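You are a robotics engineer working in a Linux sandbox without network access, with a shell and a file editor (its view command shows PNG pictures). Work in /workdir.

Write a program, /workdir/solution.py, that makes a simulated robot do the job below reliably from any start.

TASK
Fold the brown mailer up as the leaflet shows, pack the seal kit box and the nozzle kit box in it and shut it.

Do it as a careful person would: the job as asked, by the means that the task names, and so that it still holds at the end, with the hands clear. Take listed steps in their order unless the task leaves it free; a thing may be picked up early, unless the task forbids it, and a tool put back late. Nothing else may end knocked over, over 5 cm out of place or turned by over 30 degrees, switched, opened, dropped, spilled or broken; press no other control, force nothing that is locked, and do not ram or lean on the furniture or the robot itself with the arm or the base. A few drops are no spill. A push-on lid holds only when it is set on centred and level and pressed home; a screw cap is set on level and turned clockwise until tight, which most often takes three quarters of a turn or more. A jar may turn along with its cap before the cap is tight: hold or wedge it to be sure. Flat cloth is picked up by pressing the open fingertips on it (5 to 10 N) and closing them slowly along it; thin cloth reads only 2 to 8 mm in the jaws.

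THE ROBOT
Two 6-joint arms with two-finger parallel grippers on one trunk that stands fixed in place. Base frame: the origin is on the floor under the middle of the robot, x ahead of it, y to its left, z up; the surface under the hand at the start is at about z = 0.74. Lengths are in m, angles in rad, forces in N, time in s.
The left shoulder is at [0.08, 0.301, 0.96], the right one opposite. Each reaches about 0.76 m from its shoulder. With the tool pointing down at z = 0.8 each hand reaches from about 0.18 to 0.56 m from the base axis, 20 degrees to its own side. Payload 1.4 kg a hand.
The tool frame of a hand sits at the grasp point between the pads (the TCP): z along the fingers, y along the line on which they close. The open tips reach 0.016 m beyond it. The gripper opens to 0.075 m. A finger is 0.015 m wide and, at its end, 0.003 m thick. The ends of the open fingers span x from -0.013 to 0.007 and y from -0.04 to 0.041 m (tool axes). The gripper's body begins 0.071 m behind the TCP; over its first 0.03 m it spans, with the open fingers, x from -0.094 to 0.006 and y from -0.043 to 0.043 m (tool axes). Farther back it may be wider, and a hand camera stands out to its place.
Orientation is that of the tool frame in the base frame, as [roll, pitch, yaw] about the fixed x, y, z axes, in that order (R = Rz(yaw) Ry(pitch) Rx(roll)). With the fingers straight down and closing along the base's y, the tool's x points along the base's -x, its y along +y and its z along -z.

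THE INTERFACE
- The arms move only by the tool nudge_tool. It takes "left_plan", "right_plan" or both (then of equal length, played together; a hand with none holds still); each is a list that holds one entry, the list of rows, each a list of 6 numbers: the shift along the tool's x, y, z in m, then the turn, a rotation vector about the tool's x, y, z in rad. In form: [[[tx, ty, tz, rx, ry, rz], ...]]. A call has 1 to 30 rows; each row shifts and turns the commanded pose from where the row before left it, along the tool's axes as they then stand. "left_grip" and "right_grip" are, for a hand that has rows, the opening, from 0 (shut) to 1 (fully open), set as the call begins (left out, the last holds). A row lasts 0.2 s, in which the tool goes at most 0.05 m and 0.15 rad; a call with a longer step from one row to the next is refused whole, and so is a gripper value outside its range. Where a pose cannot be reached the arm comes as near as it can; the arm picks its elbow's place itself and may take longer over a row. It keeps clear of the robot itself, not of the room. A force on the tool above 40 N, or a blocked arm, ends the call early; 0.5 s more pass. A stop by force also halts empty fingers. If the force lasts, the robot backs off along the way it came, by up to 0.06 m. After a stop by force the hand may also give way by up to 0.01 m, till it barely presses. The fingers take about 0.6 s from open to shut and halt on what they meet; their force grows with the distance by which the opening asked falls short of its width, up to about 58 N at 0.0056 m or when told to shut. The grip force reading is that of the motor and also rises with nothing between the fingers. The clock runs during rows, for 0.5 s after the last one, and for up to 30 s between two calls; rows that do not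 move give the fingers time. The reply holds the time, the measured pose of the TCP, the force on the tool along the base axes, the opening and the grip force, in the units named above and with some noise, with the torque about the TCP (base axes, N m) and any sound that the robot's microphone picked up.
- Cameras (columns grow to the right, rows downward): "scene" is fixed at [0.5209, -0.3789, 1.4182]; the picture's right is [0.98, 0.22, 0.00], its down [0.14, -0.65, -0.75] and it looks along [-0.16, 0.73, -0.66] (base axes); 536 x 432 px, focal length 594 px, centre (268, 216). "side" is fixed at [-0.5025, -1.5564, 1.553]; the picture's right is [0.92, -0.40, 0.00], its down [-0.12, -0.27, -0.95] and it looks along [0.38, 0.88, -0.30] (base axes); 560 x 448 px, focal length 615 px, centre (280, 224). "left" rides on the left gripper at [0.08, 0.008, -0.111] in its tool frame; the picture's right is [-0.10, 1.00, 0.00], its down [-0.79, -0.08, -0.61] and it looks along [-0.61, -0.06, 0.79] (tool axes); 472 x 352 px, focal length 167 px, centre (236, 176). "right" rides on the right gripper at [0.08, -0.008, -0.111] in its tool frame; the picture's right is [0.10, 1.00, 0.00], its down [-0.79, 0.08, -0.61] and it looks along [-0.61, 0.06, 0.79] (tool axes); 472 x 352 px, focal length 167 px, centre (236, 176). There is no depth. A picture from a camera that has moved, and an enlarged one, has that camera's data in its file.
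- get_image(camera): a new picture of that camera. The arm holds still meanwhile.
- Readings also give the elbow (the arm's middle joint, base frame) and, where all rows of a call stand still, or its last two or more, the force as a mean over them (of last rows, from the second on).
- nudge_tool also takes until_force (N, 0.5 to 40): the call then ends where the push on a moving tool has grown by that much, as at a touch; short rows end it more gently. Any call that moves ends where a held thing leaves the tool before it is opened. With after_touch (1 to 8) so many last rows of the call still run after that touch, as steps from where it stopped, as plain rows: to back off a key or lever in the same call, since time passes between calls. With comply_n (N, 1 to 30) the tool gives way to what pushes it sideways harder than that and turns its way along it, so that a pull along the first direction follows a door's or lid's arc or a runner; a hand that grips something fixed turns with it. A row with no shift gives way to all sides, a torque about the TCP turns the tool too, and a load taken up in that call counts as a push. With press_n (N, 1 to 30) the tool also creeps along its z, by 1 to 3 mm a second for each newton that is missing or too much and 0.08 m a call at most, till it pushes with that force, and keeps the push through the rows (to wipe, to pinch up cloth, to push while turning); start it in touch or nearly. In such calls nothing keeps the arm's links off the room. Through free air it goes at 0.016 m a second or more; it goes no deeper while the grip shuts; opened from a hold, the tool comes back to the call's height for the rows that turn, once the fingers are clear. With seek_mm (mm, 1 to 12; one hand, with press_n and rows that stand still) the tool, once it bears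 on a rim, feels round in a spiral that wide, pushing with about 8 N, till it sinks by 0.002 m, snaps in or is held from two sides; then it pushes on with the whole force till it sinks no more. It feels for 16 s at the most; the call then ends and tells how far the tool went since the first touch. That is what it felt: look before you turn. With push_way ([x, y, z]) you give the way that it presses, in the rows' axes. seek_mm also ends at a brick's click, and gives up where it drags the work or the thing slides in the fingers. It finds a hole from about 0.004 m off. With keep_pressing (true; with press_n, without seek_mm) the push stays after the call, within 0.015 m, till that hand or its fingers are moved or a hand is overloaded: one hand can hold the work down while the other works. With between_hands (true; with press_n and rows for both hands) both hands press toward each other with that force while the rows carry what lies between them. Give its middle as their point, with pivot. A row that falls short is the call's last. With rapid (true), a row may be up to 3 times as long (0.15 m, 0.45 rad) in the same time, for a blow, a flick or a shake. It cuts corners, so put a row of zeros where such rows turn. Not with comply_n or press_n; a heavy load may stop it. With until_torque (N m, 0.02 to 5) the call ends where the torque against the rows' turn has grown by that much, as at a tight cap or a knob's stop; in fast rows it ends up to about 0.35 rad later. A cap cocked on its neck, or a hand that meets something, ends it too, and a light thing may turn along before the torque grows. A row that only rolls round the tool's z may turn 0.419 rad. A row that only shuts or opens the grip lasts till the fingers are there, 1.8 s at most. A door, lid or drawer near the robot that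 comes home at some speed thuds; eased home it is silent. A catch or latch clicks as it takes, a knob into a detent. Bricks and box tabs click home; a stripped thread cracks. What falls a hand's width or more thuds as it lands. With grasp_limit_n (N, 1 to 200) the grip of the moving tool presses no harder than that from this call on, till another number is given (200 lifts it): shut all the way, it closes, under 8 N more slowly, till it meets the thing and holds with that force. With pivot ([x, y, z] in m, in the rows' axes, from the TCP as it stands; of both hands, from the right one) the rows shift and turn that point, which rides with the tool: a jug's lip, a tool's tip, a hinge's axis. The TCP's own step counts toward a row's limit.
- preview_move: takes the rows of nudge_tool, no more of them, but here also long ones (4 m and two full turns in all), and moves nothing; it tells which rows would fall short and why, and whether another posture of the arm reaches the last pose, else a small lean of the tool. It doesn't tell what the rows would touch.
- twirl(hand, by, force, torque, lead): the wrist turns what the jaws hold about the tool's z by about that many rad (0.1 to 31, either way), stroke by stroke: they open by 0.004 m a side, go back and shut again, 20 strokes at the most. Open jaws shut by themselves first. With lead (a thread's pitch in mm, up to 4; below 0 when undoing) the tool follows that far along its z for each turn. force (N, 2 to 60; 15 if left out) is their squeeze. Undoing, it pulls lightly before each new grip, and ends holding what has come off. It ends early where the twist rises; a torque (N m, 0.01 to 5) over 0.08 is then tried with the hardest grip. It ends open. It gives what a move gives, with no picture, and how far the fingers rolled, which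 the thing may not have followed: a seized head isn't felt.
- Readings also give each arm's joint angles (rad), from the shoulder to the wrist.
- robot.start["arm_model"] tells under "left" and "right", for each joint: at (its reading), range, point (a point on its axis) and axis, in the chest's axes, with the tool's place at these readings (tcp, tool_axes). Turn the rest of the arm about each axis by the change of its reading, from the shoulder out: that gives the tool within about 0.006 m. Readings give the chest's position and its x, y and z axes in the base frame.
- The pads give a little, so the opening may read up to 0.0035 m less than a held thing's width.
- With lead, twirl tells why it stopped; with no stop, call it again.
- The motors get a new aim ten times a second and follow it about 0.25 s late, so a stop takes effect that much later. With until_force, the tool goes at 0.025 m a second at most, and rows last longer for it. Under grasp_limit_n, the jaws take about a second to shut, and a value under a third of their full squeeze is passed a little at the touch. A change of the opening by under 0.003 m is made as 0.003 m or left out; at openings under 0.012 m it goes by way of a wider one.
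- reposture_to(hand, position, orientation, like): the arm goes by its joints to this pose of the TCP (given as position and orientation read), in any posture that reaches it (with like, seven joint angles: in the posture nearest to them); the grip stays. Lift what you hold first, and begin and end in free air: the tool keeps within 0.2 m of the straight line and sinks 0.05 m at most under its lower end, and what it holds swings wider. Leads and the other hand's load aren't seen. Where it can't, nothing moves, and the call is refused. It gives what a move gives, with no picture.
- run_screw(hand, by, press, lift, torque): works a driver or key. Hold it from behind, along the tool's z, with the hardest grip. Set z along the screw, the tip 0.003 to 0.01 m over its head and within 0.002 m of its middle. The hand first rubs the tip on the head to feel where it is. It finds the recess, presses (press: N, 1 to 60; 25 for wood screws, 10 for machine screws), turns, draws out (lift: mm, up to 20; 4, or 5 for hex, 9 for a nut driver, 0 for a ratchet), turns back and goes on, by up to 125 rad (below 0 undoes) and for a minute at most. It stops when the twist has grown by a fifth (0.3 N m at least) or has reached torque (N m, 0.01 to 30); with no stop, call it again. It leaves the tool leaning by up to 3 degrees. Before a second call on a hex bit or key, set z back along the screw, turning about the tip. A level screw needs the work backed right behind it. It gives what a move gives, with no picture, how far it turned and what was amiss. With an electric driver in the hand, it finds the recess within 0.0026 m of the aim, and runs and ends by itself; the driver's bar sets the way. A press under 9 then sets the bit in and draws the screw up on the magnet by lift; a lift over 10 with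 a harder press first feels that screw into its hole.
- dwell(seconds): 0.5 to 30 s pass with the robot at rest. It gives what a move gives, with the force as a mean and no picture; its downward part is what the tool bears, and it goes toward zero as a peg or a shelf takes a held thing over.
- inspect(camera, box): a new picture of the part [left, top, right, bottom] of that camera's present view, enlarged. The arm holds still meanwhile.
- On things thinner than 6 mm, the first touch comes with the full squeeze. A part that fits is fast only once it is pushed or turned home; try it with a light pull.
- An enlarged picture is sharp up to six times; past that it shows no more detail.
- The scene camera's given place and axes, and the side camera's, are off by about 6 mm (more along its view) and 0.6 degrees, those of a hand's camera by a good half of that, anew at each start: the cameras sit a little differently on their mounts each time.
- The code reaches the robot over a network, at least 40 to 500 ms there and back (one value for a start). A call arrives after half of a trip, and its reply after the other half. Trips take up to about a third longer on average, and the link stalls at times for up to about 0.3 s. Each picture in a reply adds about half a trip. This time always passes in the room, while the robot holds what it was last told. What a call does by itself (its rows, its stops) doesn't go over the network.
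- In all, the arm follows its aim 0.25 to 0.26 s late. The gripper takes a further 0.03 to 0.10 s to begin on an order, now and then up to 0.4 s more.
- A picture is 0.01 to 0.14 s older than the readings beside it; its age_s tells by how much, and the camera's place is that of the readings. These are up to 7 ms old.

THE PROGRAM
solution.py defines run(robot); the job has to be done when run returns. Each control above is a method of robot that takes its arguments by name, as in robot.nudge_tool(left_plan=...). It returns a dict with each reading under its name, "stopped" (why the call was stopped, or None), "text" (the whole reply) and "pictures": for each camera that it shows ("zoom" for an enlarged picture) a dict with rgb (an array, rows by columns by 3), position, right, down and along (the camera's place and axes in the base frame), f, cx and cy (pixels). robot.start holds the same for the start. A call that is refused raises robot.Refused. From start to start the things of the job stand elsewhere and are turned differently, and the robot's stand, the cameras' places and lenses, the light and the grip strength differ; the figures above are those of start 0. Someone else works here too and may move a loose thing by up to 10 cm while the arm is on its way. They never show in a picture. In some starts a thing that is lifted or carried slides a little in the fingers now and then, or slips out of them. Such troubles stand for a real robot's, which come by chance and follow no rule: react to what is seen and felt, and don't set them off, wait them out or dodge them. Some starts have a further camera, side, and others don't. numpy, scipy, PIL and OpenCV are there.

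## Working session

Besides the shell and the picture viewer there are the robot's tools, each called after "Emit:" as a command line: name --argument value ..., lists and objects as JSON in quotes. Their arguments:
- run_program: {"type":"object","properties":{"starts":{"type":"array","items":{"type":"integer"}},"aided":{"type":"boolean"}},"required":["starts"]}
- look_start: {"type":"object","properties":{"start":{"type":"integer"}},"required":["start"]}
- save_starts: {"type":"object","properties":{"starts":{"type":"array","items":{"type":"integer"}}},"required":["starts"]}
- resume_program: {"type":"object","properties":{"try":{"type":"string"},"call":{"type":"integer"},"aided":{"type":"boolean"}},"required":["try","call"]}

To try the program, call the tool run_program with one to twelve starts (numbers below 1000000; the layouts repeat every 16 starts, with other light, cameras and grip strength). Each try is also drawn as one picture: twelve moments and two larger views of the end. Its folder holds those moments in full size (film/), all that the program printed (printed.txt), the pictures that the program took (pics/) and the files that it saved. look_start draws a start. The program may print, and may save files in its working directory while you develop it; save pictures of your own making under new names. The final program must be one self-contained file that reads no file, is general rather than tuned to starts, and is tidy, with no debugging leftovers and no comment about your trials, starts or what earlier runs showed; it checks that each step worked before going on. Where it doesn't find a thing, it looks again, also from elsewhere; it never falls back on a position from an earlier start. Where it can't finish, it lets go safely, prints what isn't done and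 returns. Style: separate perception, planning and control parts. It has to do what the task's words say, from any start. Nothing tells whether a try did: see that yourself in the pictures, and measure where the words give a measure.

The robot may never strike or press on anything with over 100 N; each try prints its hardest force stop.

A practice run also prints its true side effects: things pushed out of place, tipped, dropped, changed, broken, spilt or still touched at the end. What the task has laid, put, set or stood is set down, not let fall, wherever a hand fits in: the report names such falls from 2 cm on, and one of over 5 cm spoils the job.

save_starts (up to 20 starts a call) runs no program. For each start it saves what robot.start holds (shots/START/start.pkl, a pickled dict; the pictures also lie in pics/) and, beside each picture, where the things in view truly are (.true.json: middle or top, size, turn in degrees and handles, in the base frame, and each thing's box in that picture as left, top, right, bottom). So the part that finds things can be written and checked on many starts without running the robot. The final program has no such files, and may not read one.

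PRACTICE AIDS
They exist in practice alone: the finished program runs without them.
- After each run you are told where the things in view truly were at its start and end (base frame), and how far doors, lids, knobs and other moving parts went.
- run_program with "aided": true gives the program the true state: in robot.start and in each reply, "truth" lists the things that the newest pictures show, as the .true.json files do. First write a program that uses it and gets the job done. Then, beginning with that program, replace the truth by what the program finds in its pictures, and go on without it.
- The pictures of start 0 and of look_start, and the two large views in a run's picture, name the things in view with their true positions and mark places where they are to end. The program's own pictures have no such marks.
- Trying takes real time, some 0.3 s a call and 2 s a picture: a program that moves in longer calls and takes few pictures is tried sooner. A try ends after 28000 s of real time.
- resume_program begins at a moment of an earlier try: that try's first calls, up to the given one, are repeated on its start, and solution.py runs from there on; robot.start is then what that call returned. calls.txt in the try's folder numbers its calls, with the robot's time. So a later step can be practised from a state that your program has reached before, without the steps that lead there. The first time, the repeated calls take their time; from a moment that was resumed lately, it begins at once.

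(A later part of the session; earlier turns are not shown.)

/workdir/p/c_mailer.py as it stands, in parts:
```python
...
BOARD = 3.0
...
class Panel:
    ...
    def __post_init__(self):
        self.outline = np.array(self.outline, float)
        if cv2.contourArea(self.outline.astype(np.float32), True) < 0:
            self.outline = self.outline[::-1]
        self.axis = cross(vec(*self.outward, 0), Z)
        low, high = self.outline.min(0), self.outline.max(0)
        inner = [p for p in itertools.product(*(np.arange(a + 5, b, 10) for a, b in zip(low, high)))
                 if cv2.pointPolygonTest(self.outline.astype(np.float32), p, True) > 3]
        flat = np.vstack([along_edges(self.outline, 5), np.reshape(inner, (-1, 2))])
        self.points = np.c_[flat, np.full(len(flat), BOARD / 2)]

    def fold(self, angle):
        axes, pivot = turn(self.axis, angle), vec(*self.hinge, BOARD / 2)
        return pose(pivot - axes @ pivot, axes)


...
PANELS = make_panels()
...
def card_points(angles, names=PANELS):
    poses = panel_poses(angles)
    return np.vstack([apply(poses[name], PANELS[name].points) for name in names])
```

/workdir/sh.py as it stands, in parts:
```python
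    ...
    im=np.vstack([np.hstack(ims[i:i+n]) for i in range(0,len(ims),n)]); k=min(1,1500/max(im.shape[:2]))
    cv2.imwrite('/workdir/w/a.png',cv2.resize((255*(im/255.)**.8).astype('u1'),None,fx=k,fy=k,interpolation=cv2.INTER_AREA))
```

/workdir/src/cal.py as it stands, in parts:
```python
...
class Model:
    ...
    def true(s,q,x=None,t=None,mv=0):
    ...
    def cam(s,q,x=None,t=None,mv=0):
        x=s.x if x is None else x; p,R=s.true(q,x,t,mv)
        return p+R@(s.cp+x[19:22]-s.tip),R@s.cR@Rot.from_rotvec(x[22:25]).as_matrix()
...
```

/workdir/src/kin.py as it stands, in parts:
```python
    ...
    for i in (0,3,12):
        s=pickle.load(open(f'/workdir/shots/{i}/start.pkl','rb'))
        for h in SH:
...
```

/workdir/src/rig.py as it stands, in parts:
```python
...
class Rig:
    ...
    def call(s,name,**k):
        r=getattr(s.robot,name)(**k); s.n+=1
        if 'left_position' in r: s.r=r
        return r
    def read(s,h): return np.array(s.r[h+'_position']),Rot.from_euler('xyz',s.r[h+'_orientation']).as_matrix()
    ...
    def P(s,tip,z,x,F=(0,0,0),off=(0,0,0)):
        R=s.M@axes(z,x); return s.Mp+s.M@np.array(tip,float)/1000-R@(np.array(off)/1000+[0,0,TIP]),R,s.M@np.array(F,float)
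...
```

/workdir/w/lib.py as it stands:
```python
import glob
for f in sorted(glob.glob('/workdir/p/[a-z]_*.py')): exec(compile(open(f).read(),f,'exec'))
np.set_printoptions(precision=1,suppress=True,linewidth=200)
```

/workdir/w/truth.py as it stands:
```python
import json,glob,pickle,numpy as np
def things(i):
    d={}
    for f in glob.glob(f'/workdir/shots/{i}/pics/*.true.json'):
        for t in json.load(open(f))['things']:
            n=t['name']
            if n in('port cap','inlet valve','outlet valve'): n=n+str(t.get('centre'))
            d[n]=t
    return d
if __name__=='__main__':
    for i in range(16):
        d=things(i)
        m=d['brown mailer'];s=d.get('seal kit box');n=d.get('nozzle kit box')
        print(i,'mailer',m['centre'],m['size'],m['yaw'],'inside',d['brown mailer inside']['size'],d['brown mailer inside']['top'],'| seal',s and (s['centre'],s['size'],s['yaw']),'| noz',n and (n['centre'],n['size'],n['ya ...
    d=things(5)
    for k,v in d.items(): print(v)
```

View /workdir/w/leaf.png

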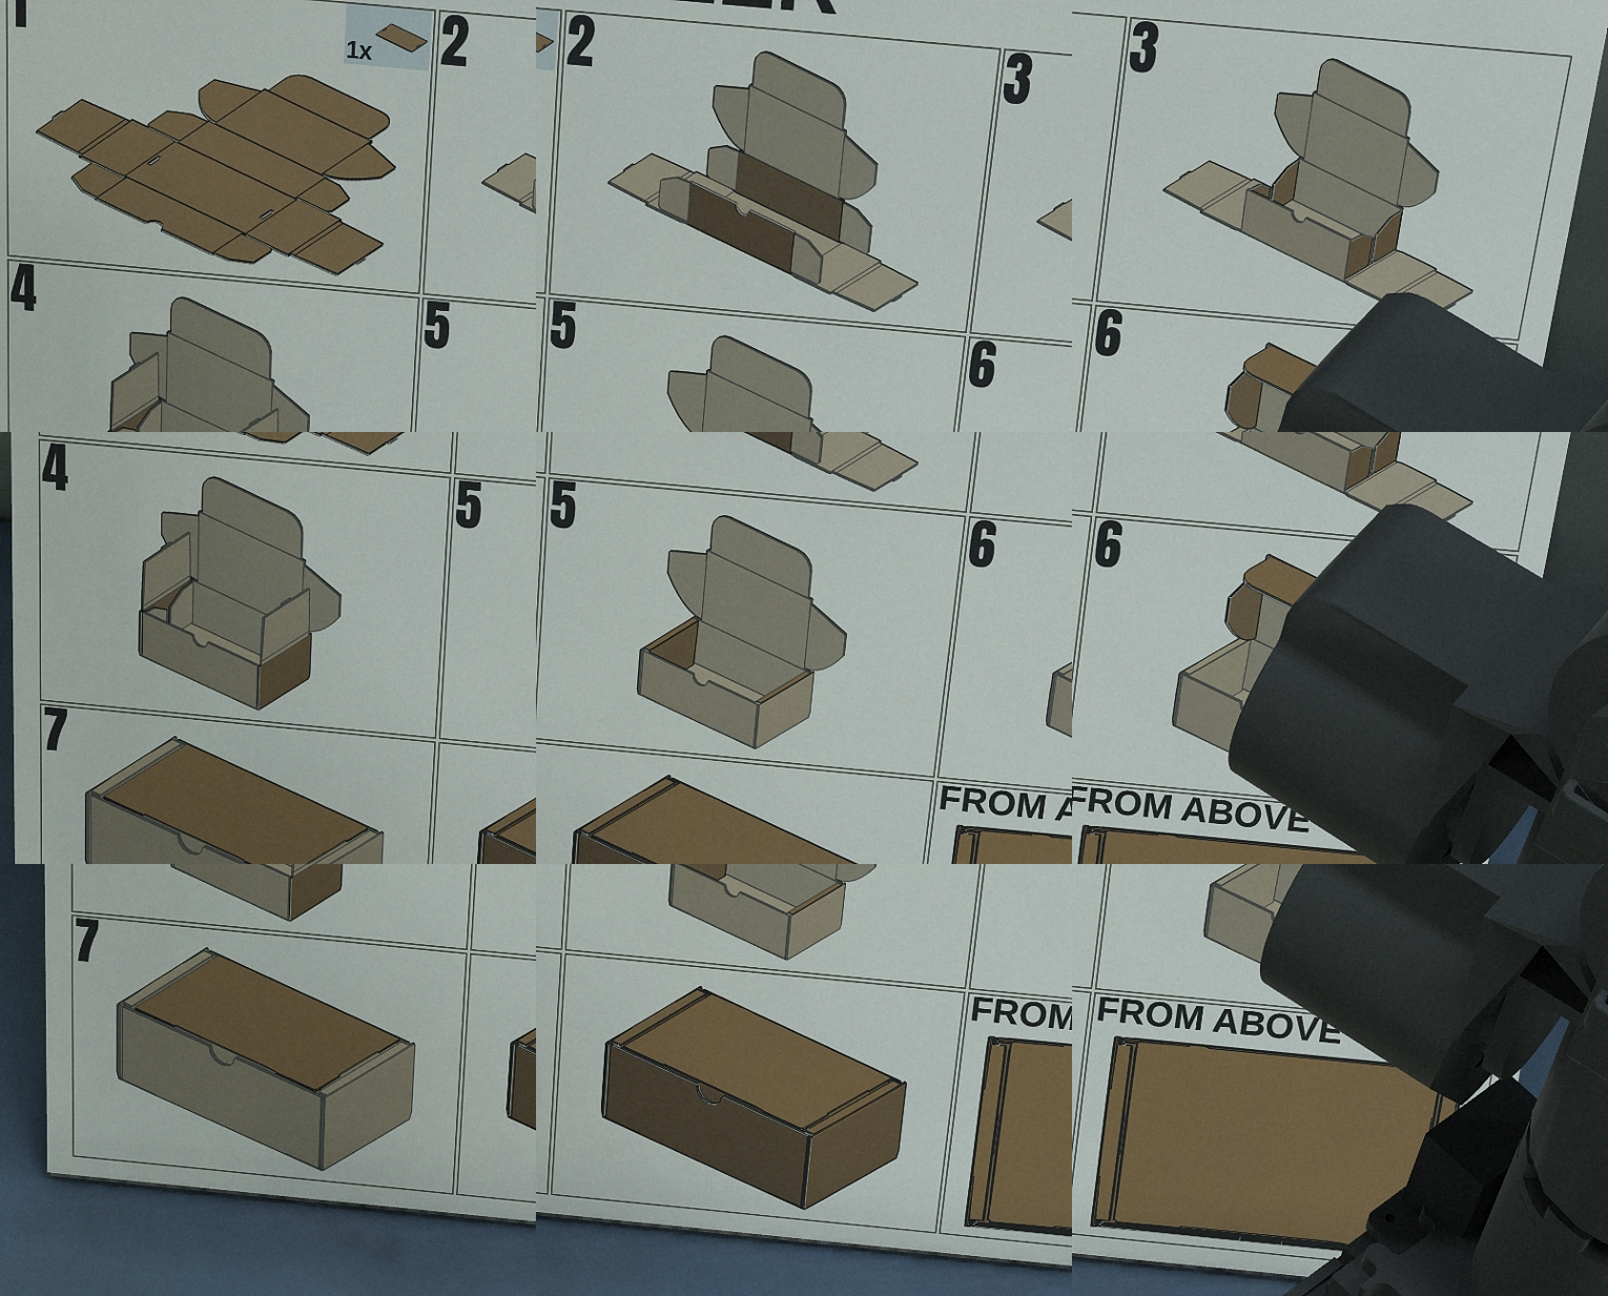

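View /workdir/w/ortho.png

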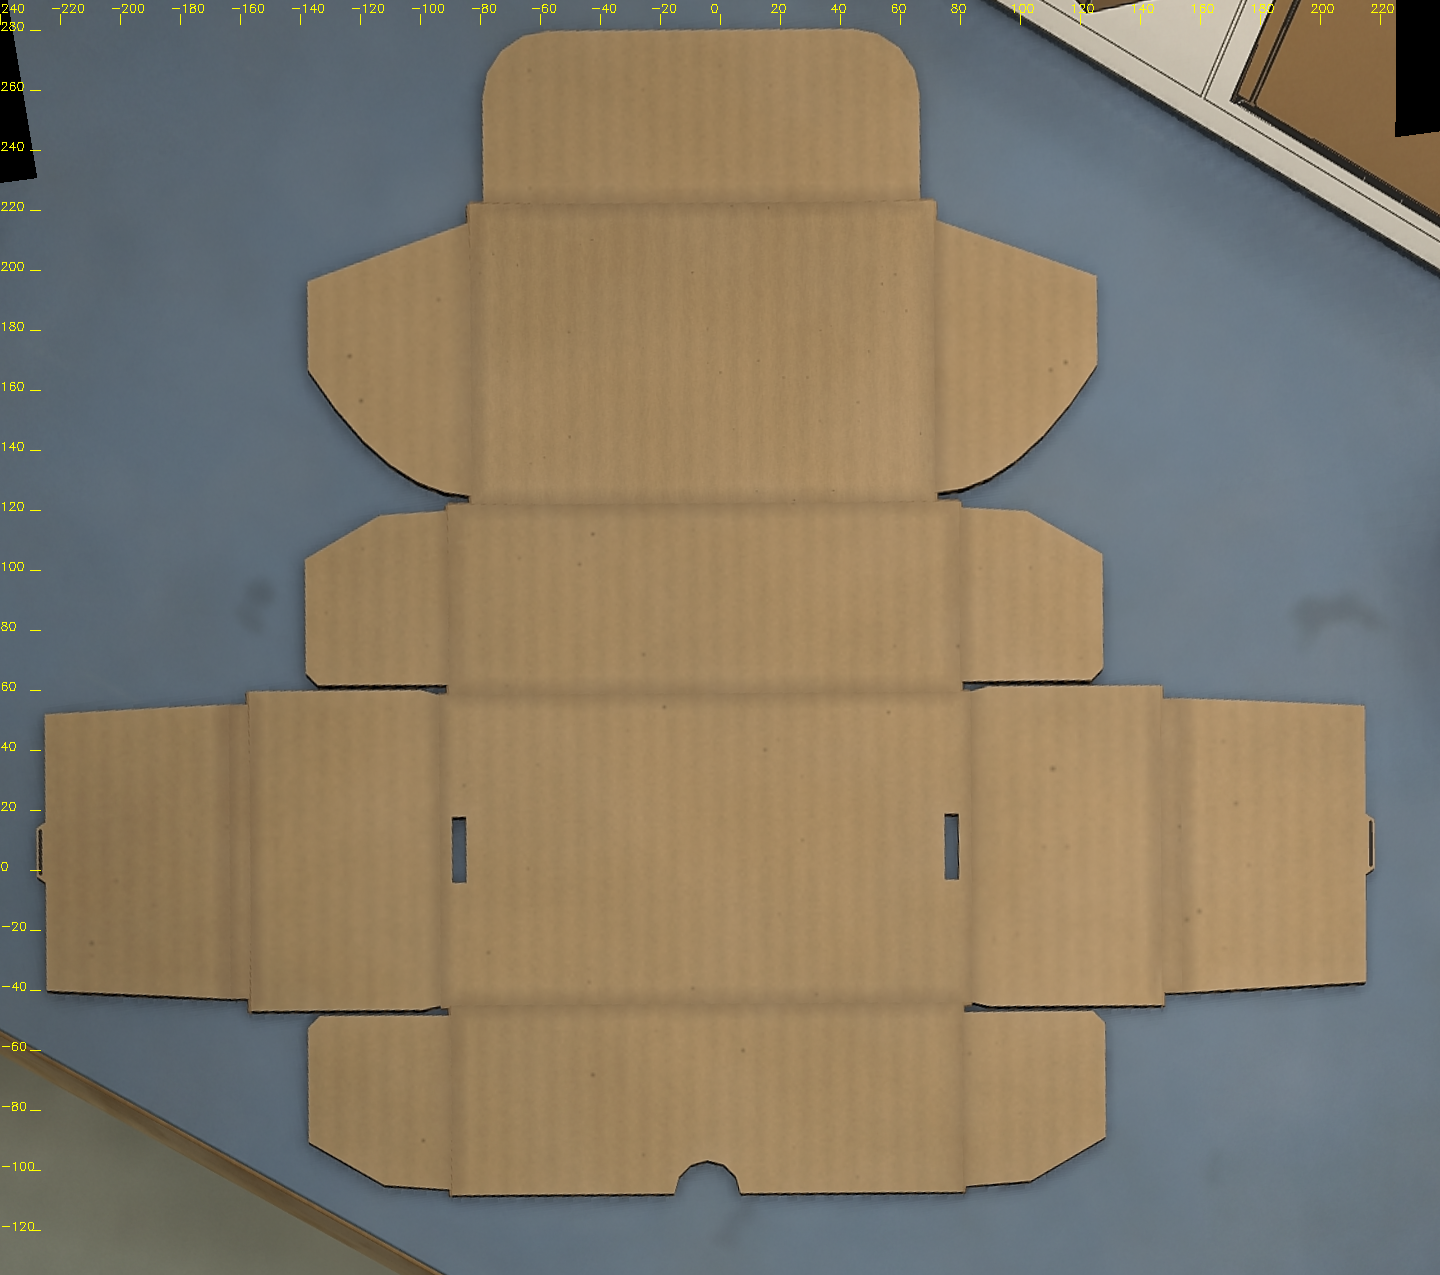

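View /workdir/runs/023_start9/film.png

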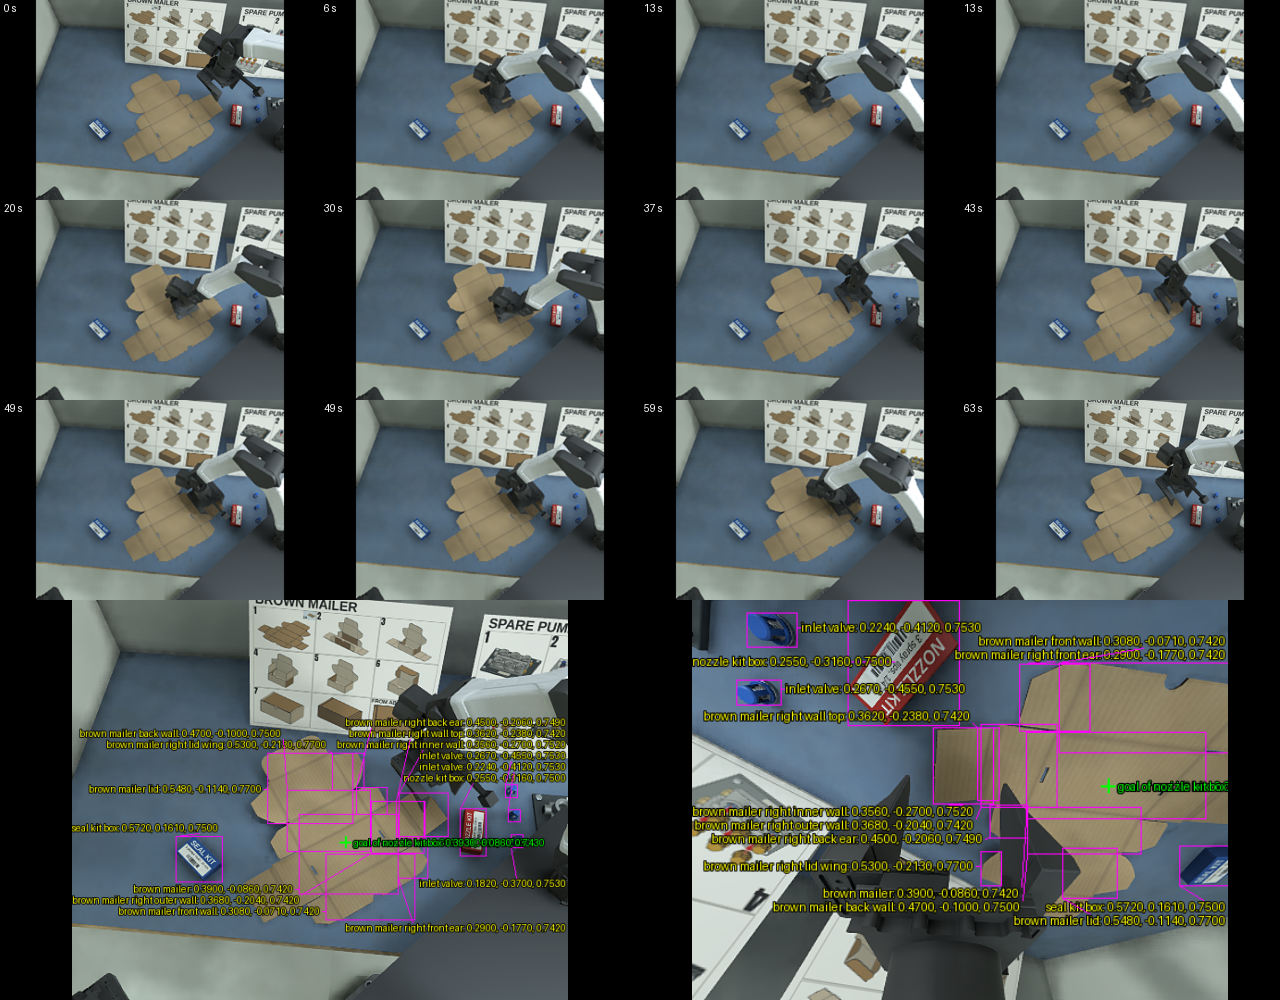

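```bash
cd /workdir && cat > p/a_base.py <<'EOF'
"""Fold the brown mailer, pack the two kit boxes in it and shut it.

Parts: geometry (arms, mailer), perception, planning, control, and the job itself.
Lengths are in mm and angles in degrees, except for joint angles (rad) and at the robot's interface.
A pose is a 4x4 matrix. A hand's pose has the tool's axes and sits midway between the fingertips.
"""
import itertools
from dataclasses import dataclass, field, replace
from functools import cached_property, lru_cache

import cv2
import numpy as np
from scipy import ndimage
from scipy.optimize import least_squares
from scipy.spatial import ConvexHull, cKDTree
from scipy.spatial.transform import Rotation

HANDS = ("left", "right")
OTHER = {"left": "right", "right": "left"}
X, Y, Z = np.eye(3)
TABLE_Z = 740.0


class Trouble(Exception):
    """A step of the job cannot be done or did not work."""


# ======================================================================================
# Geometry: poses and solids. These functions take stacks of poses as well as single ones.
# ======================================================================================

def vec(*values):
    return np.array(values, float)


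def unit(v):
    return v / np.linalg.norm(v, axis=-1, keepdims=True)


def sin(degrees):
    return np.sin(np.radians(degrees))


def cos(degrees):
    return np.cos(np.radians(degrees))


def wrap(degrees, period=360):
    return (degrees + period / 2) % period - period / 2


def heading(degrees):
    return np.stack([cos(degrees), sin(degrees), np.zeros_like(degrees)], -1)


SKEW = np.cross(np.eye(3)[:, None], np.eye(3)).transpose(0, 2, 1).reshape(3, 9)


def rotation(axis, rad):
    """The pose of a turn about a unit axis through the origin."""
    k = (axis @ SKEW).reshape(np.shape(axis)[:-1] + (3, 3))
    rad = np.asarray(rad, float)[..., None, None]
    return pose(axes=np.eye(3) + np.sin(rad) * k + (1 - np.cos(rad)) * (k @ k))


def turn(axis, degrees):
    return rotation(axis, np.radians(degrees))


def from_rotvec(v):
    return pose(axes=cv2.Rodrigues(np.asarray(v, float))[0])


def to_rotvec(p):
    return Rotation.from_matrix(p[..., :3, :3]).as_rotvec()


def pose(point=(0, 0, 0), axes=np.eye(3)):
    result = np.zeros(np.broadcast_shapes(np.shape(point)[:-1], axes.shape[:-2]) + (4, 4))
    result[..., :3, :3], result[..., :3, 3], result[..., 3, 3] = axes[..., :3, :3], point, 1
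    return result


def place_of(p):
    return p[..., :3, 3]


def inverse(p):
    return pose(axes=p.swapaxes(-1, -2)) @ pose(-place_of(p))


def apply(p, points):
    points = np.asarray(points)
    return points @ p[..., :3, :3].swapaxes(-1, -2) + (place_of(p) if points.ndim == 1 else p[..., None, :3, 3])


def on_table(x, y, yaw):
    return pose(np.stack([x, y, np.full(np.shape(x), TABLE_Z)], -1), turn(Z, yaw))


def yaw_of(p):
    return np.degrees(np.arctan2(p[..., 1, 0], p[..., 0, 0]))


def blend(a, b, t):
    return pose(place_of(a + t * (b - a)), a @ from_rotvec(t * to_rotvec(inverse(a) @ b)))


def apart(a, b):
    """Distance and angle between two poses."""
    cosine = ((a * b)[..., :3, :3].sum((-1, -2)) - 1) / 2
    return np.linalg.norm(place_of(a - b), axis=-1), np.degrees(np.arccos(np.clip(cosine, -1, 1)))


def grid(*ranges):
    """Every combination of the given values, one array for each range."""
    return [values.ravel() for values in np.meshgrid(*(np.asarray(r, float) for r in ranges), indexing="ij")]


def along_edges(corners, step, closed=True):
    """Points on a polygon's edges, at most `step` apart."""
    corners = np.asarray(corners, float)
    ends = np.roll(corners, -1, 0) if closed else corners[1:]
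    return np.vstack([np.linspace(a, b, int(np.linalg.norm(b - a) / step) + 1, endpoint=False)
                      for a, b in zip(corners, ends)])


def block(low, high):
    return np.array(list(itertools.product(*zip(low, high))), float)


def rod(start, end, radius):
    start, end = vec(*start), vec(*end)
    way = unit(end - start)
    ring = apply(turn(way, np.arange(22.5, 360, 45)), unit(np.cross(way, X if abs(way[0]) < .8 else Y))) * radius * 1.05
    return np.vstack([start + ring, end + ring])


class Solid:
    """A union of convex pieces, with points on its edges and a table of distances around it."""

    def __init__(self, pieces, step, cell, reach):
        self.hulls, self.cell, self.reach = [ConvexHull(corners) for corners in pieces], cell, reach
        points = []
        for corners, hull in zip(pieces, self.hulls):
            points.append(corners[hull.vertices])
            for face, (simplex, neighbours) in enumerate(zip(hull.simplices, hull.neighbors)):
                for k, other in enumerate(neighbours):
                    if other > face and hull.equations[face, :3] @ hull.equations[other, :3] < .999:
                        points.append(along_edges(corners[np.delete(simplex, k)], step, False)[1:])
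        self.points = np.unique(np.vstack(points).round(1), axis=0)
        self.low = self.points.min(0) - reach - cell

    @cached_property
    def table(self):
        x, y, z = np.ix_(*(np.arange(a, b + self.reach + 2 * self.cell, self.cell, dtype=np.float32)
                           for a, b in zip(self.low, self.points.max(0))))
        table = np.float32(self.reach)
        for hull in self.hulls:
            piece = np.float32(-np.inf)
            for a, b, c, d in np.unique(hull.equations.round(4), axis=0).astype(np.float32):
                piece = np.maximum(piece, a * x + b * y + (c * z + d))
            table = np.minimum(table, piece)
        return table

    def distance(self, places, points):
        """Least signed distance of the points from the solid at each of its places, `reach` at the most."""
        if not len(points):
            return np.full(places.shape[:-2], float(self.reach))
        to_cells = (pose(self.cell / 2 - self.low) @ inverse(places))[..., :3, :].astype(np.float32) / self.cell
        cells = (to_cells @ np.c_[points, np.ones(len(points))].T.astype(np.float32)).astype(np.int32)
        return self.table.ravel()[np.ravel_multi_index(tuple(np.moveaxis(cells, -2, 0)), self.table.shape, "clip")].min(-1)


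EOF
cat > p/b_arm.py <<'EOF'
# ======================================================================================
# Geometry: the arms
# ======================================================================================

SHOULDER = {"left": vec(60, 300, 960), "right": vec(60, -300, 960)}
MIRROR = {"left": -1, "right": 1}
UPPER_ARM, FOREARM, WRIST_DROP = 264.0, vec(245, 0, 60), 74.0
TCP_TO_TIP = 16.0
TIP_TO_WRIST = vec(-44, 0, -166.3 - TCP_TO_TIP)
TOOL_DOWN = turn(Y, 180)
JOINT_LOW = vec(-2.583, -1.535, .035, -1.535, .035, -2.059)
JOINT_HIGH = vec(3.019, 2.059, 3.054, 1.535, 3.106, 2.059)
JOINT_STIFFNESS = vec(80, 80, 80, 10, 10, 10) * 1000      # N mm / rad
FULL_OPENING = 75.0
TIP_HALF_WIDTH, TIP_THICKNESS = 6.0, 2.3


def links(hand, q, stretch=(0, 0)):
    """Poses of the upper arm, the forearm, the wrist and the hand at joint angles q."""
    s, q = MIRROR[hand], np.moveaxis(q, -1, 0)
    upper = pose(SHOULDER[hand]) @ rotation(Z, s * q[0]) @ pose(20 * X) @ rotation(Y, q[1])
    fore = upper @ pose((UPPER_ARM + stretch[0]) * Z) @ rotation(Y, q[2] - np.pi / 2)
    wrist = fore @ pose(FOREARM + stretch[1] * X) @ rotation(Y, q[3] - np.pi / 2) @ pose(-WRIST_DROP * Z)
    tool = wrist @ rotation(X, -s * (q[4] - np.pi / 2)) @ rotation(Z, -s * q[5]) @ TOOL_DOWN @ pose(-TIP_TO_WRIST)
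    return upper, fore, wrist, tool


def forward(hand, q):
    return links(hand, q)[3]


def solve(hand, target):
    """Joint angles for a hand pose."""
    s = MIRROR[hand]
    w = np.moveaxis(apply(target, TIP_TO_WRIST) - SHOULDER[hand], -1, 0)
    swing = np.arctan2(w[1], w[0])
    m = np.moveaxis(rotation(Z, -swing) @ target @ TOOL_DOWN, (-2, -1), (0, 1))
    lean, pitch, roll = -np.arcsin(np.clip(m[1, 2], -1, 1)), np.arctan2(m[0, 2], m[2, 2]), np.arctan2(m[1, 0], m[1, 1])
    out, up = np.hypot(w[0], w[1]) - 20 + WRIST_DROP * np.sin(pitch), w[2] + WRIST_DROP * np.cos(pitch)
    fore = np.linalg.norm(FOREARM)
    bend = np.arccos(np.clip((out ** 2 + up ** 2 - UPPER_ARM ** 2 - fore ** 2) / (2 * UPPER_ARM * fore), -1, 1))
    q1 = np.arctan2(out, up) - np.arctan2(fore * np.sin(bend), UPPER_ARM + fore * np.cos(bend))
    q2 = bend + np.arctan2(FOREARM[2], FOREARM[0])
    return np.stack([s * swing, q1, q2, pitch + np.pi - q1 - q2, np.pi / 2 - s * lean, -s * roll], -1)


def joint_margin(q):
    """How far the joints are from their limits and the elbow from straight (rad; below 0: out of reach)."""
    return np.minimum(np.minimum(q - JOINT_LOW, JOINT_HIGH - q).min(-1), (q[..., 2] - .45) / 2)


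def joint_axes(hand, q):
    """Directions of the six joint axes, a point on each, and the hand's pose."""
    s = MIRROR[hand]
    upper, fore, wrist, tool = links(hand, q)
    side = upper[:3, 1]
    axes = np.array([s * Z, side, side, side, -s * wrist[:3, 0], s * tool[:3, 2]])
    points = np.array([SHOULDER[hand], place_of(upper), place_of(fore), apply(fore, FOREARM), place_of(wrist), place_of(wrist)])
    return axes, points, tool


def give(hand, q, force, at):
    """How far the soft joints yield when this point of the hand exerts this force."""
    axes, points, tool = joint_axes(hand, q)
    return np.cross(axes, apply(tool, at) - points) @ force / JOINT_STIFFNESS


def gravity_torque(hand, q):
    """The joints' load in N m."""
    axes, o, tool = joint_axes(hand, q)
    masses = [(1.2, (o[1] + o[2]) / 2, 2), (1.0, (o[2] + o[3]) / 2, 3), (.45, (o[3] + o[4]) / 2, 4),
              (.4, o[4], 5), (.7, apply(tool, (-40, 0, -106)), 6)]
    torque = np.zeros(6)
    for mass, centre, carried_by in masses:
        lever = (centre - o[:carried_by]) / 1000
        torque[:carried_by] += 9.81 * mass * (lever[:, 0] * axes[:carried_by, 1] - lever[:, 1] * axes[:carried_by, 0])
    return torque


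def finger_pieces():
    """A finger, its pad in the plane y = 0 and its back toward +y."""
    def slab(outline):
        thickness = np.interp([-z for _, z in outline], [0, 31, 82], [TIP_THICKNESS, 7.5, 21])
        return np.array([(x, y, z) for (x, z), t in zip(outline, thickness) for y in (0, t)])
    return [slab([(6.3, 0), (-6, 0), (-31, -31), (6.3, -31)]),
            slab([(6.3, -31), (-31, -31), (-63, -63), (-63, -87), (6.3, -87)]),
            slab([(-63, -63), (-94, -73), (-94, -87), (-63, -87)])]


def palm_pieces(hand):
    y = -8 * MIRROR[hand]
    return [block((-94, -43, -117), (6, 43, -87)), rod((-44, 0, -116), (-44, 0, -211), 29),
            block((-94, -10, -146), (-73, 10, -116)), block((72, y - 14, -150), (102, y + 14, -120)),
            block((-15, y - 5, -146), (80, y + 5, -130))]


FINGER = Solid(finger_pieces(), 20, 1, 30)
PALM = {hand: Solid(palm_pieces(hand), 25, 2.5, 60) for hand in HANDS}
WRIST = Solid([rod((8, 0, 0), (70, 0, 0), 29), block((20, -30, 0), (50, 30, 74)), rod((0, -35, 74), (0, 35, 74), 32)], 40, 4, 60)
FORE = Solid([rod((0, -40, 0), (0, 40, 0), 40), rod((30, 0, 58), (245, 0, 60), 30)], 40, 4, 60)
TRUNK_FRONT, TRUNK_TOP = 152.0, 853.0


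def finger_parts(tool, opening):
    """Solids with their places."""
    shift = pose(np.multiply.outer(opening / 2, Y))
    return [(FINGER, tool @ shift), (FINGER, tool @ np.diag([1., -1, 1, 1]) @ shift)]


def arm_parts(hand, q, opening):
    """Two fingers, the palm, the wrist and the forearm."""
    _, fore, wrist, tool = links(hand, q)
    return finger_parts(tool, opening) + [(PALM[hand], tool), (WRIST, wrist), (FORE, fore)]


def parts_points(parts):
    return np.concatenate([apply(places, solid.points) for solid, places in parts], -2)


def parts_distance(parts, points):
    return np.min([solid.distance(places, points) for solid, places in parts], 0)


EOF
python3 - <<'EOF'
import re
s=open('/workdir/p/c_mailer.py').read()
s=s.replace('''        self.axis = cross(vec(*self.outward, 0), Z)
        low, high = self.outline.min(0), self.outline.max(0)
        inner = [p for p in itertools.product(*(np.arange(a + 5, b, 10) for a, b in zip(low, high)))
                 if cv2.pointPolygonTest(self.outline.astype(np.float32), p, True) > 3]
        flat = np.vstack([along_edges(self.outline, 5), np.reshape(inner, (-1, 2))])
        self.points = np.c_[flat, np.full(len(flat), BOARD / 2)]

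    def fold(self, angle):
        axes, pivot = turn(self.axis, angle), vec(*self.hinge, BOARD / 2)
        return pose(pivot - axes @ pivot, axes)
''','''        self.out, self.pivot = vec(*self.outward, 0), vec(*self.hinge, BOARD / 2)
        self.axis = np.cross(self.out, Z)
        lattice = np.stack(grid(*[np.arange(-120, 120, 6)] * 2), 1) @ turn(Z, 17)[:2, :2] + self.outline.mean(0)
        inside = [p for p in lattice if cv2.pointPolygonTest(self.outline.astype(np.float32), p, True) > 2]
        flat = np.vstack([along_edges(self.outline, 4), np.reshape(inside, (-1, 2))])
        self.points = np.c_[flat, np.full(len(flat), BOARD / 2)]

    def fold(self, angle):
        return pose(self.pivot) @ turn(self.axis, angle) @ pose(-self.pivot)
''')
s=s.replace("    return np.vstack([apply(poses[name], PANELS[name].points) for name in names])","    return np.vstack([np.zeros((0, 3))] + [apply(poses[name], PANELS[name].points) for name in names])\n\n")
open('/workdir/p/c_mailer.py','w').write(s)
EOF
cat > p/d_calib.py <<'EOF'
# ======================================================================================
# Perception: where the hands truly are
# ======================================================================================

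class ArmModel:
    """Maps an arm's readings to the true pose of its hand and camera, and true poses to commands.

    Parameters: joint offsets (6), shift (3) and tilt (2) of the shoulder, link lengths (2), sag per load (4),
    play in the wrist (2), shift (3) and turn (3) of the camera on its mount.
    """
    USUAL = np.r_[[0] * 10, -.012, -1.7, -2, .0005, 0, .004, .003, .002, .001, [0] * 6]
    SPREAD = np.r_[[.05] * 6, [12] * 3, [.015] * 2, 2, 2, .001, .001, .003, .004, .0015, .0015, [4] * 3, [.006] * 3]
    LAG = vec(.0018, .0006, .0006, .0006, .001, 0)

    def __init__(self, hand, mount):
        self.hand, self.mount, self.values = hand, mount, self.USUAL.copy()

    def tool(self, q, values=None, load=None):
        v = self.values if values is None else values
        load = gravity_torque(self.hand, q) if load is None else load
        q = q + v[:6]
        q[..., 1:5] += v[13:17] * (load[..., 1:5] - (7, 5, 0, 0))
        q[..., 3:5] += v[17:19] * np.tanh(load[..., 3:5] / .03)
        base = pose(SHOULDER[self.hand] + v[6:9]) @ rotation(X, v[9]) @ rotation(Y, v[10]) @ pose(-SHOULDER[self.hand])
        return base @ links(self.hand, q, v[11:13])[3]

    def camera(self, q, values=None, load=None):
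        v = self.values if values is None else values
        return self.tool(q, v, load) @ pose(v[19:22]) @ self.mount @ from_rotvec(v[22:25])

    def command(self, target, force=np.zeros(3), at=np.zeros(3)):
        """Joint angles to aim at, so that the hand comes to `target` and its point `at` exerts `force`."""
        aim = target
        for _ in range(4):
            q = solve(self.hand, aim)
            aim = forward(self.hand, q) @ inverse(self.tool(q)) @ target
        q = solve(self.hand, aim)
        return q + give(self.hand, q, force, at)


EOF
cat > /tmp/t.py <<'EOF'
exec(open('/workdir/w/lib.py').read())
import time,pickle
O={}
exec(open('/workdir/src/kin.py').read().split('if __name__')[0]+open('/workdir/src/vis0.py').read()+open('/workdir/src/cal.py').read(),O)
S=pickle.load(open('/workdir/w/models.pkl','rb'))
q=vec(.3,.5,1.4,1.,1.3,.4)
print(turn(Z,90))
for h in HANDS:
    m=O['Model'](h); m.x,m.cp,m.cR=S[9,h]; p,R=m.true(q)
    a=ArmModel(h,pose(m.cp*1000-16*Z,m.cR)); v=m.x.copy(); v[6:9]*=1000; v[11:13]*=1000; v[19:22]*=1000; a.values=v
    print(a.tool(q)[:3,3]-(p*1000+16*R[:,2]),solve(h,forward(h,q))-q, a.camera(q)[:3,3]-m.cam(q)[0]*1000)
    t=time.time(); c=a.command(a.tool(q)); print((c-q)*1000,time.time()-t)
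t=time.time(); [s.table for s in (FINGER,*PALM.values(),WRIST,FORE)]; print(time.time()-t,[len(s.points) for s in (FINGER,*PALM.values(),WRIST,FORE)],len(card_points({})))
Q=np.random.rand(1000,6); t=time.time(); P=arm_parts('left',Q,20.); print(time.time()-t); t=time.time(); solve('left',P[2][1]); print(time.time()-t)
t=time.time(); parts_distance(P[:1],card_points({})[:1200]); print(time.time()-t); t=time.time(); parts_points(P); print(time.time()-t)
EOF
python3 /tmp/t.py; grep -n "truth\|'name'" -r w/truth.py | head -3; python3 w/truth.py | tail -32 | cut -c1-200
```

```text
[[ 0. -1.  0.  0.]
 [ 1.  0.  0.  0.]
 [ 0.  0.  1.  0.]
 [ 0.  0.  0.  1.]]
[0. 0. 0.] [ 0.  0. -0. -0.  0.  0.] [0. 0. 0.]
[-0. -0. -0.  0.  0.  0.] 0.0037734508514404297
[0. 0. 0.] [ 0.  0. -0. -0.  0.  0.] [-0.  0.  0.]
[ 0. -0.  0.  0. -0.  0.] 0.004314899444580078
0.2049238681793213 [49, 132, 132, 64, 88] 4062
0.0018270015716552734
0.0005803108215332031
0.037828922271728516
0.0059452056884765625
6:            n=t['name']
0 mailer [0.406, 0.284, 0.741] [0.176, 0.103, 0.003] -25.0 inside [0.132, 0.076] [0.408, 0.288, 0.743] | seal ([0.231, 0.576, 0.75], [0.085, 0.048, 0.02], 82.0) | noz ([0.239, 0.028, 0.75], [0.095, 0.
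1 mailer [0.417, -0.062, 0.741] [0.176, 0.103, 0.003] -164.0 inside [0.132, 0.076] [0.419, -0.066, 0.743] | seal ([0.714, 0.062, 0.75], [0.085, 0.048, 0.02], -158.0) | noz ([0.309, -0.303, 0.75], [0.0
2 mailer [0.31, 0.203, 0.741] [0.176, 0.103, 0.003] -176.0 inside [0.132, 0.076] [0.31, 0.199, 0.743] | seal ([0.425, 0.413, 0.75], [0.085, 0.048, 0.02], 139.0) | noz ([0.364, -0.089, 0.75], [0.095, 0
3 mailer [0.388, -0.091, 0.741] [0.176, 0.103, 0.003] -163.0 inside [0.132, 0.076] [0.389, -0.095, 0.743] | seal ([0.685, 0.045, 0.75], [0.085, 0.048, 0.02], 174.0) | noz ([0.235, -0.327, 0.75], [0.09
4 mailer [0.352, 0.315, 0.741] [0.176, 0.103, 0.003] -125.0 inside [0.132, 0.076] [0.355, 0.312, 0.743] | seal ([0.584, 0.561, 0.75], [0.085, 0.048, 0.02], 178.0) | noz ([0.484, 0.04, 0.75], [0.095, 0
5 mailer [0.436, -0.169, 0.741] [0.176, 0.103, 0.003] -129.0 inside [0.132, 0.076] [0.439, -0.172, 0.743] | seal ([0.695, -0.013, 0.75], [0.085, 0.048, 0.02], 29.0) | noz ([0.397, -0.498, 0.75], [0.09
6 mailer [0.46, -0.192, 0.741] [0.176, 0.103, 0.003] -107.0 inside [0.132, 0.076] [0.464, -0.193, 0.743] | seal ([0.728, -0.091, 0.75], [0.085, 0.048, 0.02], 170.0) | noz ([0.366, -0.459, 0.75], [0.09
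7 mailer [0.437, -0.087, 0.741] [0.176, 0.103, 0.003] -167.0 inside [0.132, 0.076] [0.438, -0.091, 0.743] | seal ([0.572, 0.108, 0.75], [0.085, 0.048, 0.02], -121.0) | noz ([0.241, -0.266, 0.75], [0.0
8 mailer [0.412, -0.061, 0.741] [0.176, 0.103, 0.003] -128.0 inside [0.132, 0.076] [0.415, -0.063, 0.743] | seal ([0.732, 0.028, 0.75], [0.085, 0.048, 0.02], -110.0) | noz ([0.356, -0.317, 0.75], [0.0
9 mailer [0.389, -0.088, 0.741] [0.176, 0.103, 0.003] -99.0 inside [0.132, 0.076] [0.393, -0.089, 0.743] | seal ([0.572, 0.161, 0.75], [0.085, 0.048, 0.02], -174.0) | noz ([0.255, -0.316, 0.75], [0.09
10 mailer [0.394, -0.023, 0.741] [0.176, 0.103, 0.003] -138.0 inside [0.132, 0.076] [0.397, -0.026, 0.743] | seal ([0.716, 0.03, 0.75], [0.085, 0.048, 0.02], -102.0) | noz ([0.362, -0.282, 0.75], [0.0
11 mailer [0.449, -0.105, 0.741] [0.176, 0.103, 0.003] -113.0 inside [0.132, 0.076] [0.452, -0.107, 0.743] | seal ([0.654, 0.118, 0.75], [0.085, 0.048, 0.02], -130.0) | noz ([0.352, -0.377, 0.75], [0.
12 mailer [0.365, -0.034, 0.741] [0.176, 0.103, 0.003] -156.0 inside [0.132, 0.076] [0.367, -0.038, 0.743] | seal ([0.655, 0.134, 0.75], [0.085, 0.048, 0.02], -140.0) | noz ([0.353, -0.342, 0.75], [0.
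13 mailer [0.456, -0.078, 0.741] [0.176, 0.103, 0.003] -127.0 inside [0.132, 0.076] [0.459, -0.08, 0.743] | seal ([0.73, -0.025, 0.75], [0.085, 0.048, 0.02], -105.0) | noz ([0.389, -0.31, 0.75], [0.09
14 mailer [0.284, -0.12, 0.741] [0.176, 0.103, 0.003] -137.0 inside [0.132, 0.076] [0.286, -0.123, 0.743] | seal ([0.557, -0.045, 0.75], [0.085, 0.048, 0.02], 123.0) | noz ([0.236, -0.332, 0.75], [0.0
15 mailer [0.471, -0.102, 0.741] [0.176, 0.103, 0.003] -106.0 inside [0.132, 0.076] [0.475, -0.103, 0.743] | seal ([0.745, 0.119, 0.75], [0.085, 0.048, 0.02], 130.0) | noz ([0.462, -0.394, 0.75], [0.0
{'name': 'brown mailer', 'centre': [0.436, -0.169, 0.741], 'size': [0.176, 0.103, 0.003], 'yaw': -129.0, 'tilt': 0, 'foot_top_z': [0.74, 0.743], 'box': [0, 157, 54, 200]}
{'name': 'seal kit box', 'centre': [0.695, -0.013, 0.75], 'size': [0.085, 0.048, 0.02], 'yaw': 29.0, 'tilt': 0, 'foot_top_z': [0.74, 0.76], 'box': [106, 223, 120, 236]}
{'name': 'brown mailer inside', 'top': [0.439, -0.172, 0.743], 'size': [0.132, 0.076], 'yaw': -129.0}
{'name': 'nozzle kit box', 'centre': [0.397, -0.498, 0.75], 'size': [0.095, 0.042, 0.02], 'yaw': -132.0, 'tilt': 0, 'foot_top_z': [0.74, 0.76]}
{'name': 'brown mailer right inner wall', 'centre': [0.318, -0.317, 0.741], 'handles': [[0.304, -0.335, 0.741]], 'moves': 'turns', 'axis': [-0.78, 0.62, 0.0], 'pivot': [0.337, -0.293, 0.741], 'now': -
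{'name': 'brown mailer right wall top', 'centre': [0.339, -0.29, 0.741], 'moves': 'turns', 'axis': [-0.78, 0.62, 0.0], 'pivot': [0.342, -0.287, 0.741], 'now': -0.0, 'shut_open': [90.0, 0.0]}
{'name': 'brown mailer right outer wall', 'centre': [0.361, -0.263, 0.741], 'moves': 'turns', 'axis': [-0.78, 0.62, 0.0], 'pivot': [0.381, -0.238, 0.741], 'now': -0.0, 'shut_open': [90.0, 0.0]}
{'name': 'brown mailer right back ear', 'centre': [0.433, -0.304, 0.741], 'handles': [[0.419, -0.315, 0.741]], 'moves': 'turns', 'axis': [-0.78, 0.62, 0.0], 'pivot': [0.449, -0.288, 0.741], 'now': 0.0
{'name': 'port cap', 'centre': [0.211, -0.456, 0.751], 'size': [0.03, 0.03, 0.022], 'yaw': -135.0, 'tilt': 0, 'foot_top_z': [0.74, 0.762]}
{'name': 'brown mailer right front ear', 'centre': [0.305, -0.202, 0.741], 'handles': [[0.298, -0.218, 0.741]], 'moves': 'turns', 'axis': [-0.78, 0.62, 0.0], 'pivot': [0.318, -0.183, 0.741], 'now': -0
{'name': 'inlet valve', 'centre': [0.252, -0.511, 0.753], 'size': [0.02, 0.02, 0.026], 'yaw': -135.0, 'tilt': 0, 'foot_top_z': [0.74, 0.766]}
{'name': 'brown mailer right lid wing', 'centre': [0.502, -0.35, 0.741], 'handles': [[0.495, -0.374, 0.741]], 'moves': 'turns', 'axis': [-0.78, 0.62, 0.0], 'pivot': [0.515, -0.331, 0.741], 'now': 0.0,
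{'name': 'inlet valve', 'centre': [0.295, -0.554, 0.753], 'size': [0.02, 0.02, 0.026], 'yaw': -110.0, 'tilt': 0, 'foot_top_z': [0.74, 0.766]}
{'name': 'port cap', 'centre': [0.168, -0.5, 0.751], 'size': [0.03, 0.03, 0.022], 'yaw': -135.0, 'tilt': 0, 'foot_top_z': [0.74, 0.762]}
{'name': 'brown mailer back wall', 'centre': [0.501, -0.221, 0.741], 'moves': 'turns', 'axis': [-0.62, -0.78, 0.0], 'pivot': [0.476, -0.201, 0.741], 'now': -0.0, 'shut_open': [90.0, 0.0], 'box': [0, 1
{'name': 'brown mailer front wall', 'centre': [0.372, -0.117, 0.741], 'moves': 'turns', 'axis': [0.62, 0.78, 0.0], 'pivot': [0.396, -0.137, 0.741], 'now': 0.0, 'shut_open': [90.0, 0.0], 'box': [0, 139
```

```bash
cd /workdir && cat > w/maps.py <<'EOF'
exec(open('/workdir/w/lib.py').read())
import pickle,sys
sys.path.insert(0,'/workdir/w'); import truth
out=[]
for i in range(16):
    s=pickle.load(open(f'/workdir/shots/{i}/start.pkl','rb'))
    x,y=np.meshgrid(np.arange(1000,-100,-4.),np.arange(750,-850,-4.),indexing='ij'); P=np.stack([x,y,x*0+740],-1)
    im=np.zeros(x.shape+(3,),'u1'); blue=np.zeros(x.shape,bool)
    for k in ('left','right','side','scene'):
        if k not in s['pictures']: continue
        p=s['pictures'][k]; d=(P-np.array(p['position'])*1000)@np.c_[p['right'],p['down'],p['along']]
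        u=(p['cx']+p['f']*d[...,0]/d[...,2]).astype('f4'); v=(p['cy']+p['f']*d[...,1]/d[...,2]).astype('f4')
        w=cv2.remap(p['rgb'],u,v,cv2.INTER_LINEAR); ok=(d[...,2]>0)&(w.sum(2)>0); b=(w[...,2]>w[...,0]*1.2+5)
        ok&=(~blue)|b|(k=='scene')&(w[...,0]>w[...,2]*1.3); im[ok]=w[ok]; blue|=b&ok
    im=(255*(im/255.)**.7).astype('u1').copy()
    f=lambda x,y:(int((750-y)/4),int((1000-x)/4))
    for h in HANDS: cv2.circle(im,f(*SHOULDER[h][:2]),4,(255,0,0),-1); cv2.circle(im,f(*SHOULDER[h][:2]),535//4,(255,0,0),1)
    cv2.line(im,f(152,500),f(152,-500),(255,255,0),1); cv2.putText(im,str(i),(4,20),0,.7,(255,255,0),2)
    for n,t in truth.things(i).items():
        if 'centre' in t and 'mailer' not in n: cv2.circle(im,f(t['centre'][0]*1000,t['centre'][1]*1000),2,(0,255,0),-1)
    out.append(im)
cv2.imwrite('/workdir/w/a.png',np.vstack([np.hstack(out[i:i+4]) for i in range(0,16,4)])[...,::-1])
EOF
python3 w/maps.py
```

```text
(no output)
```

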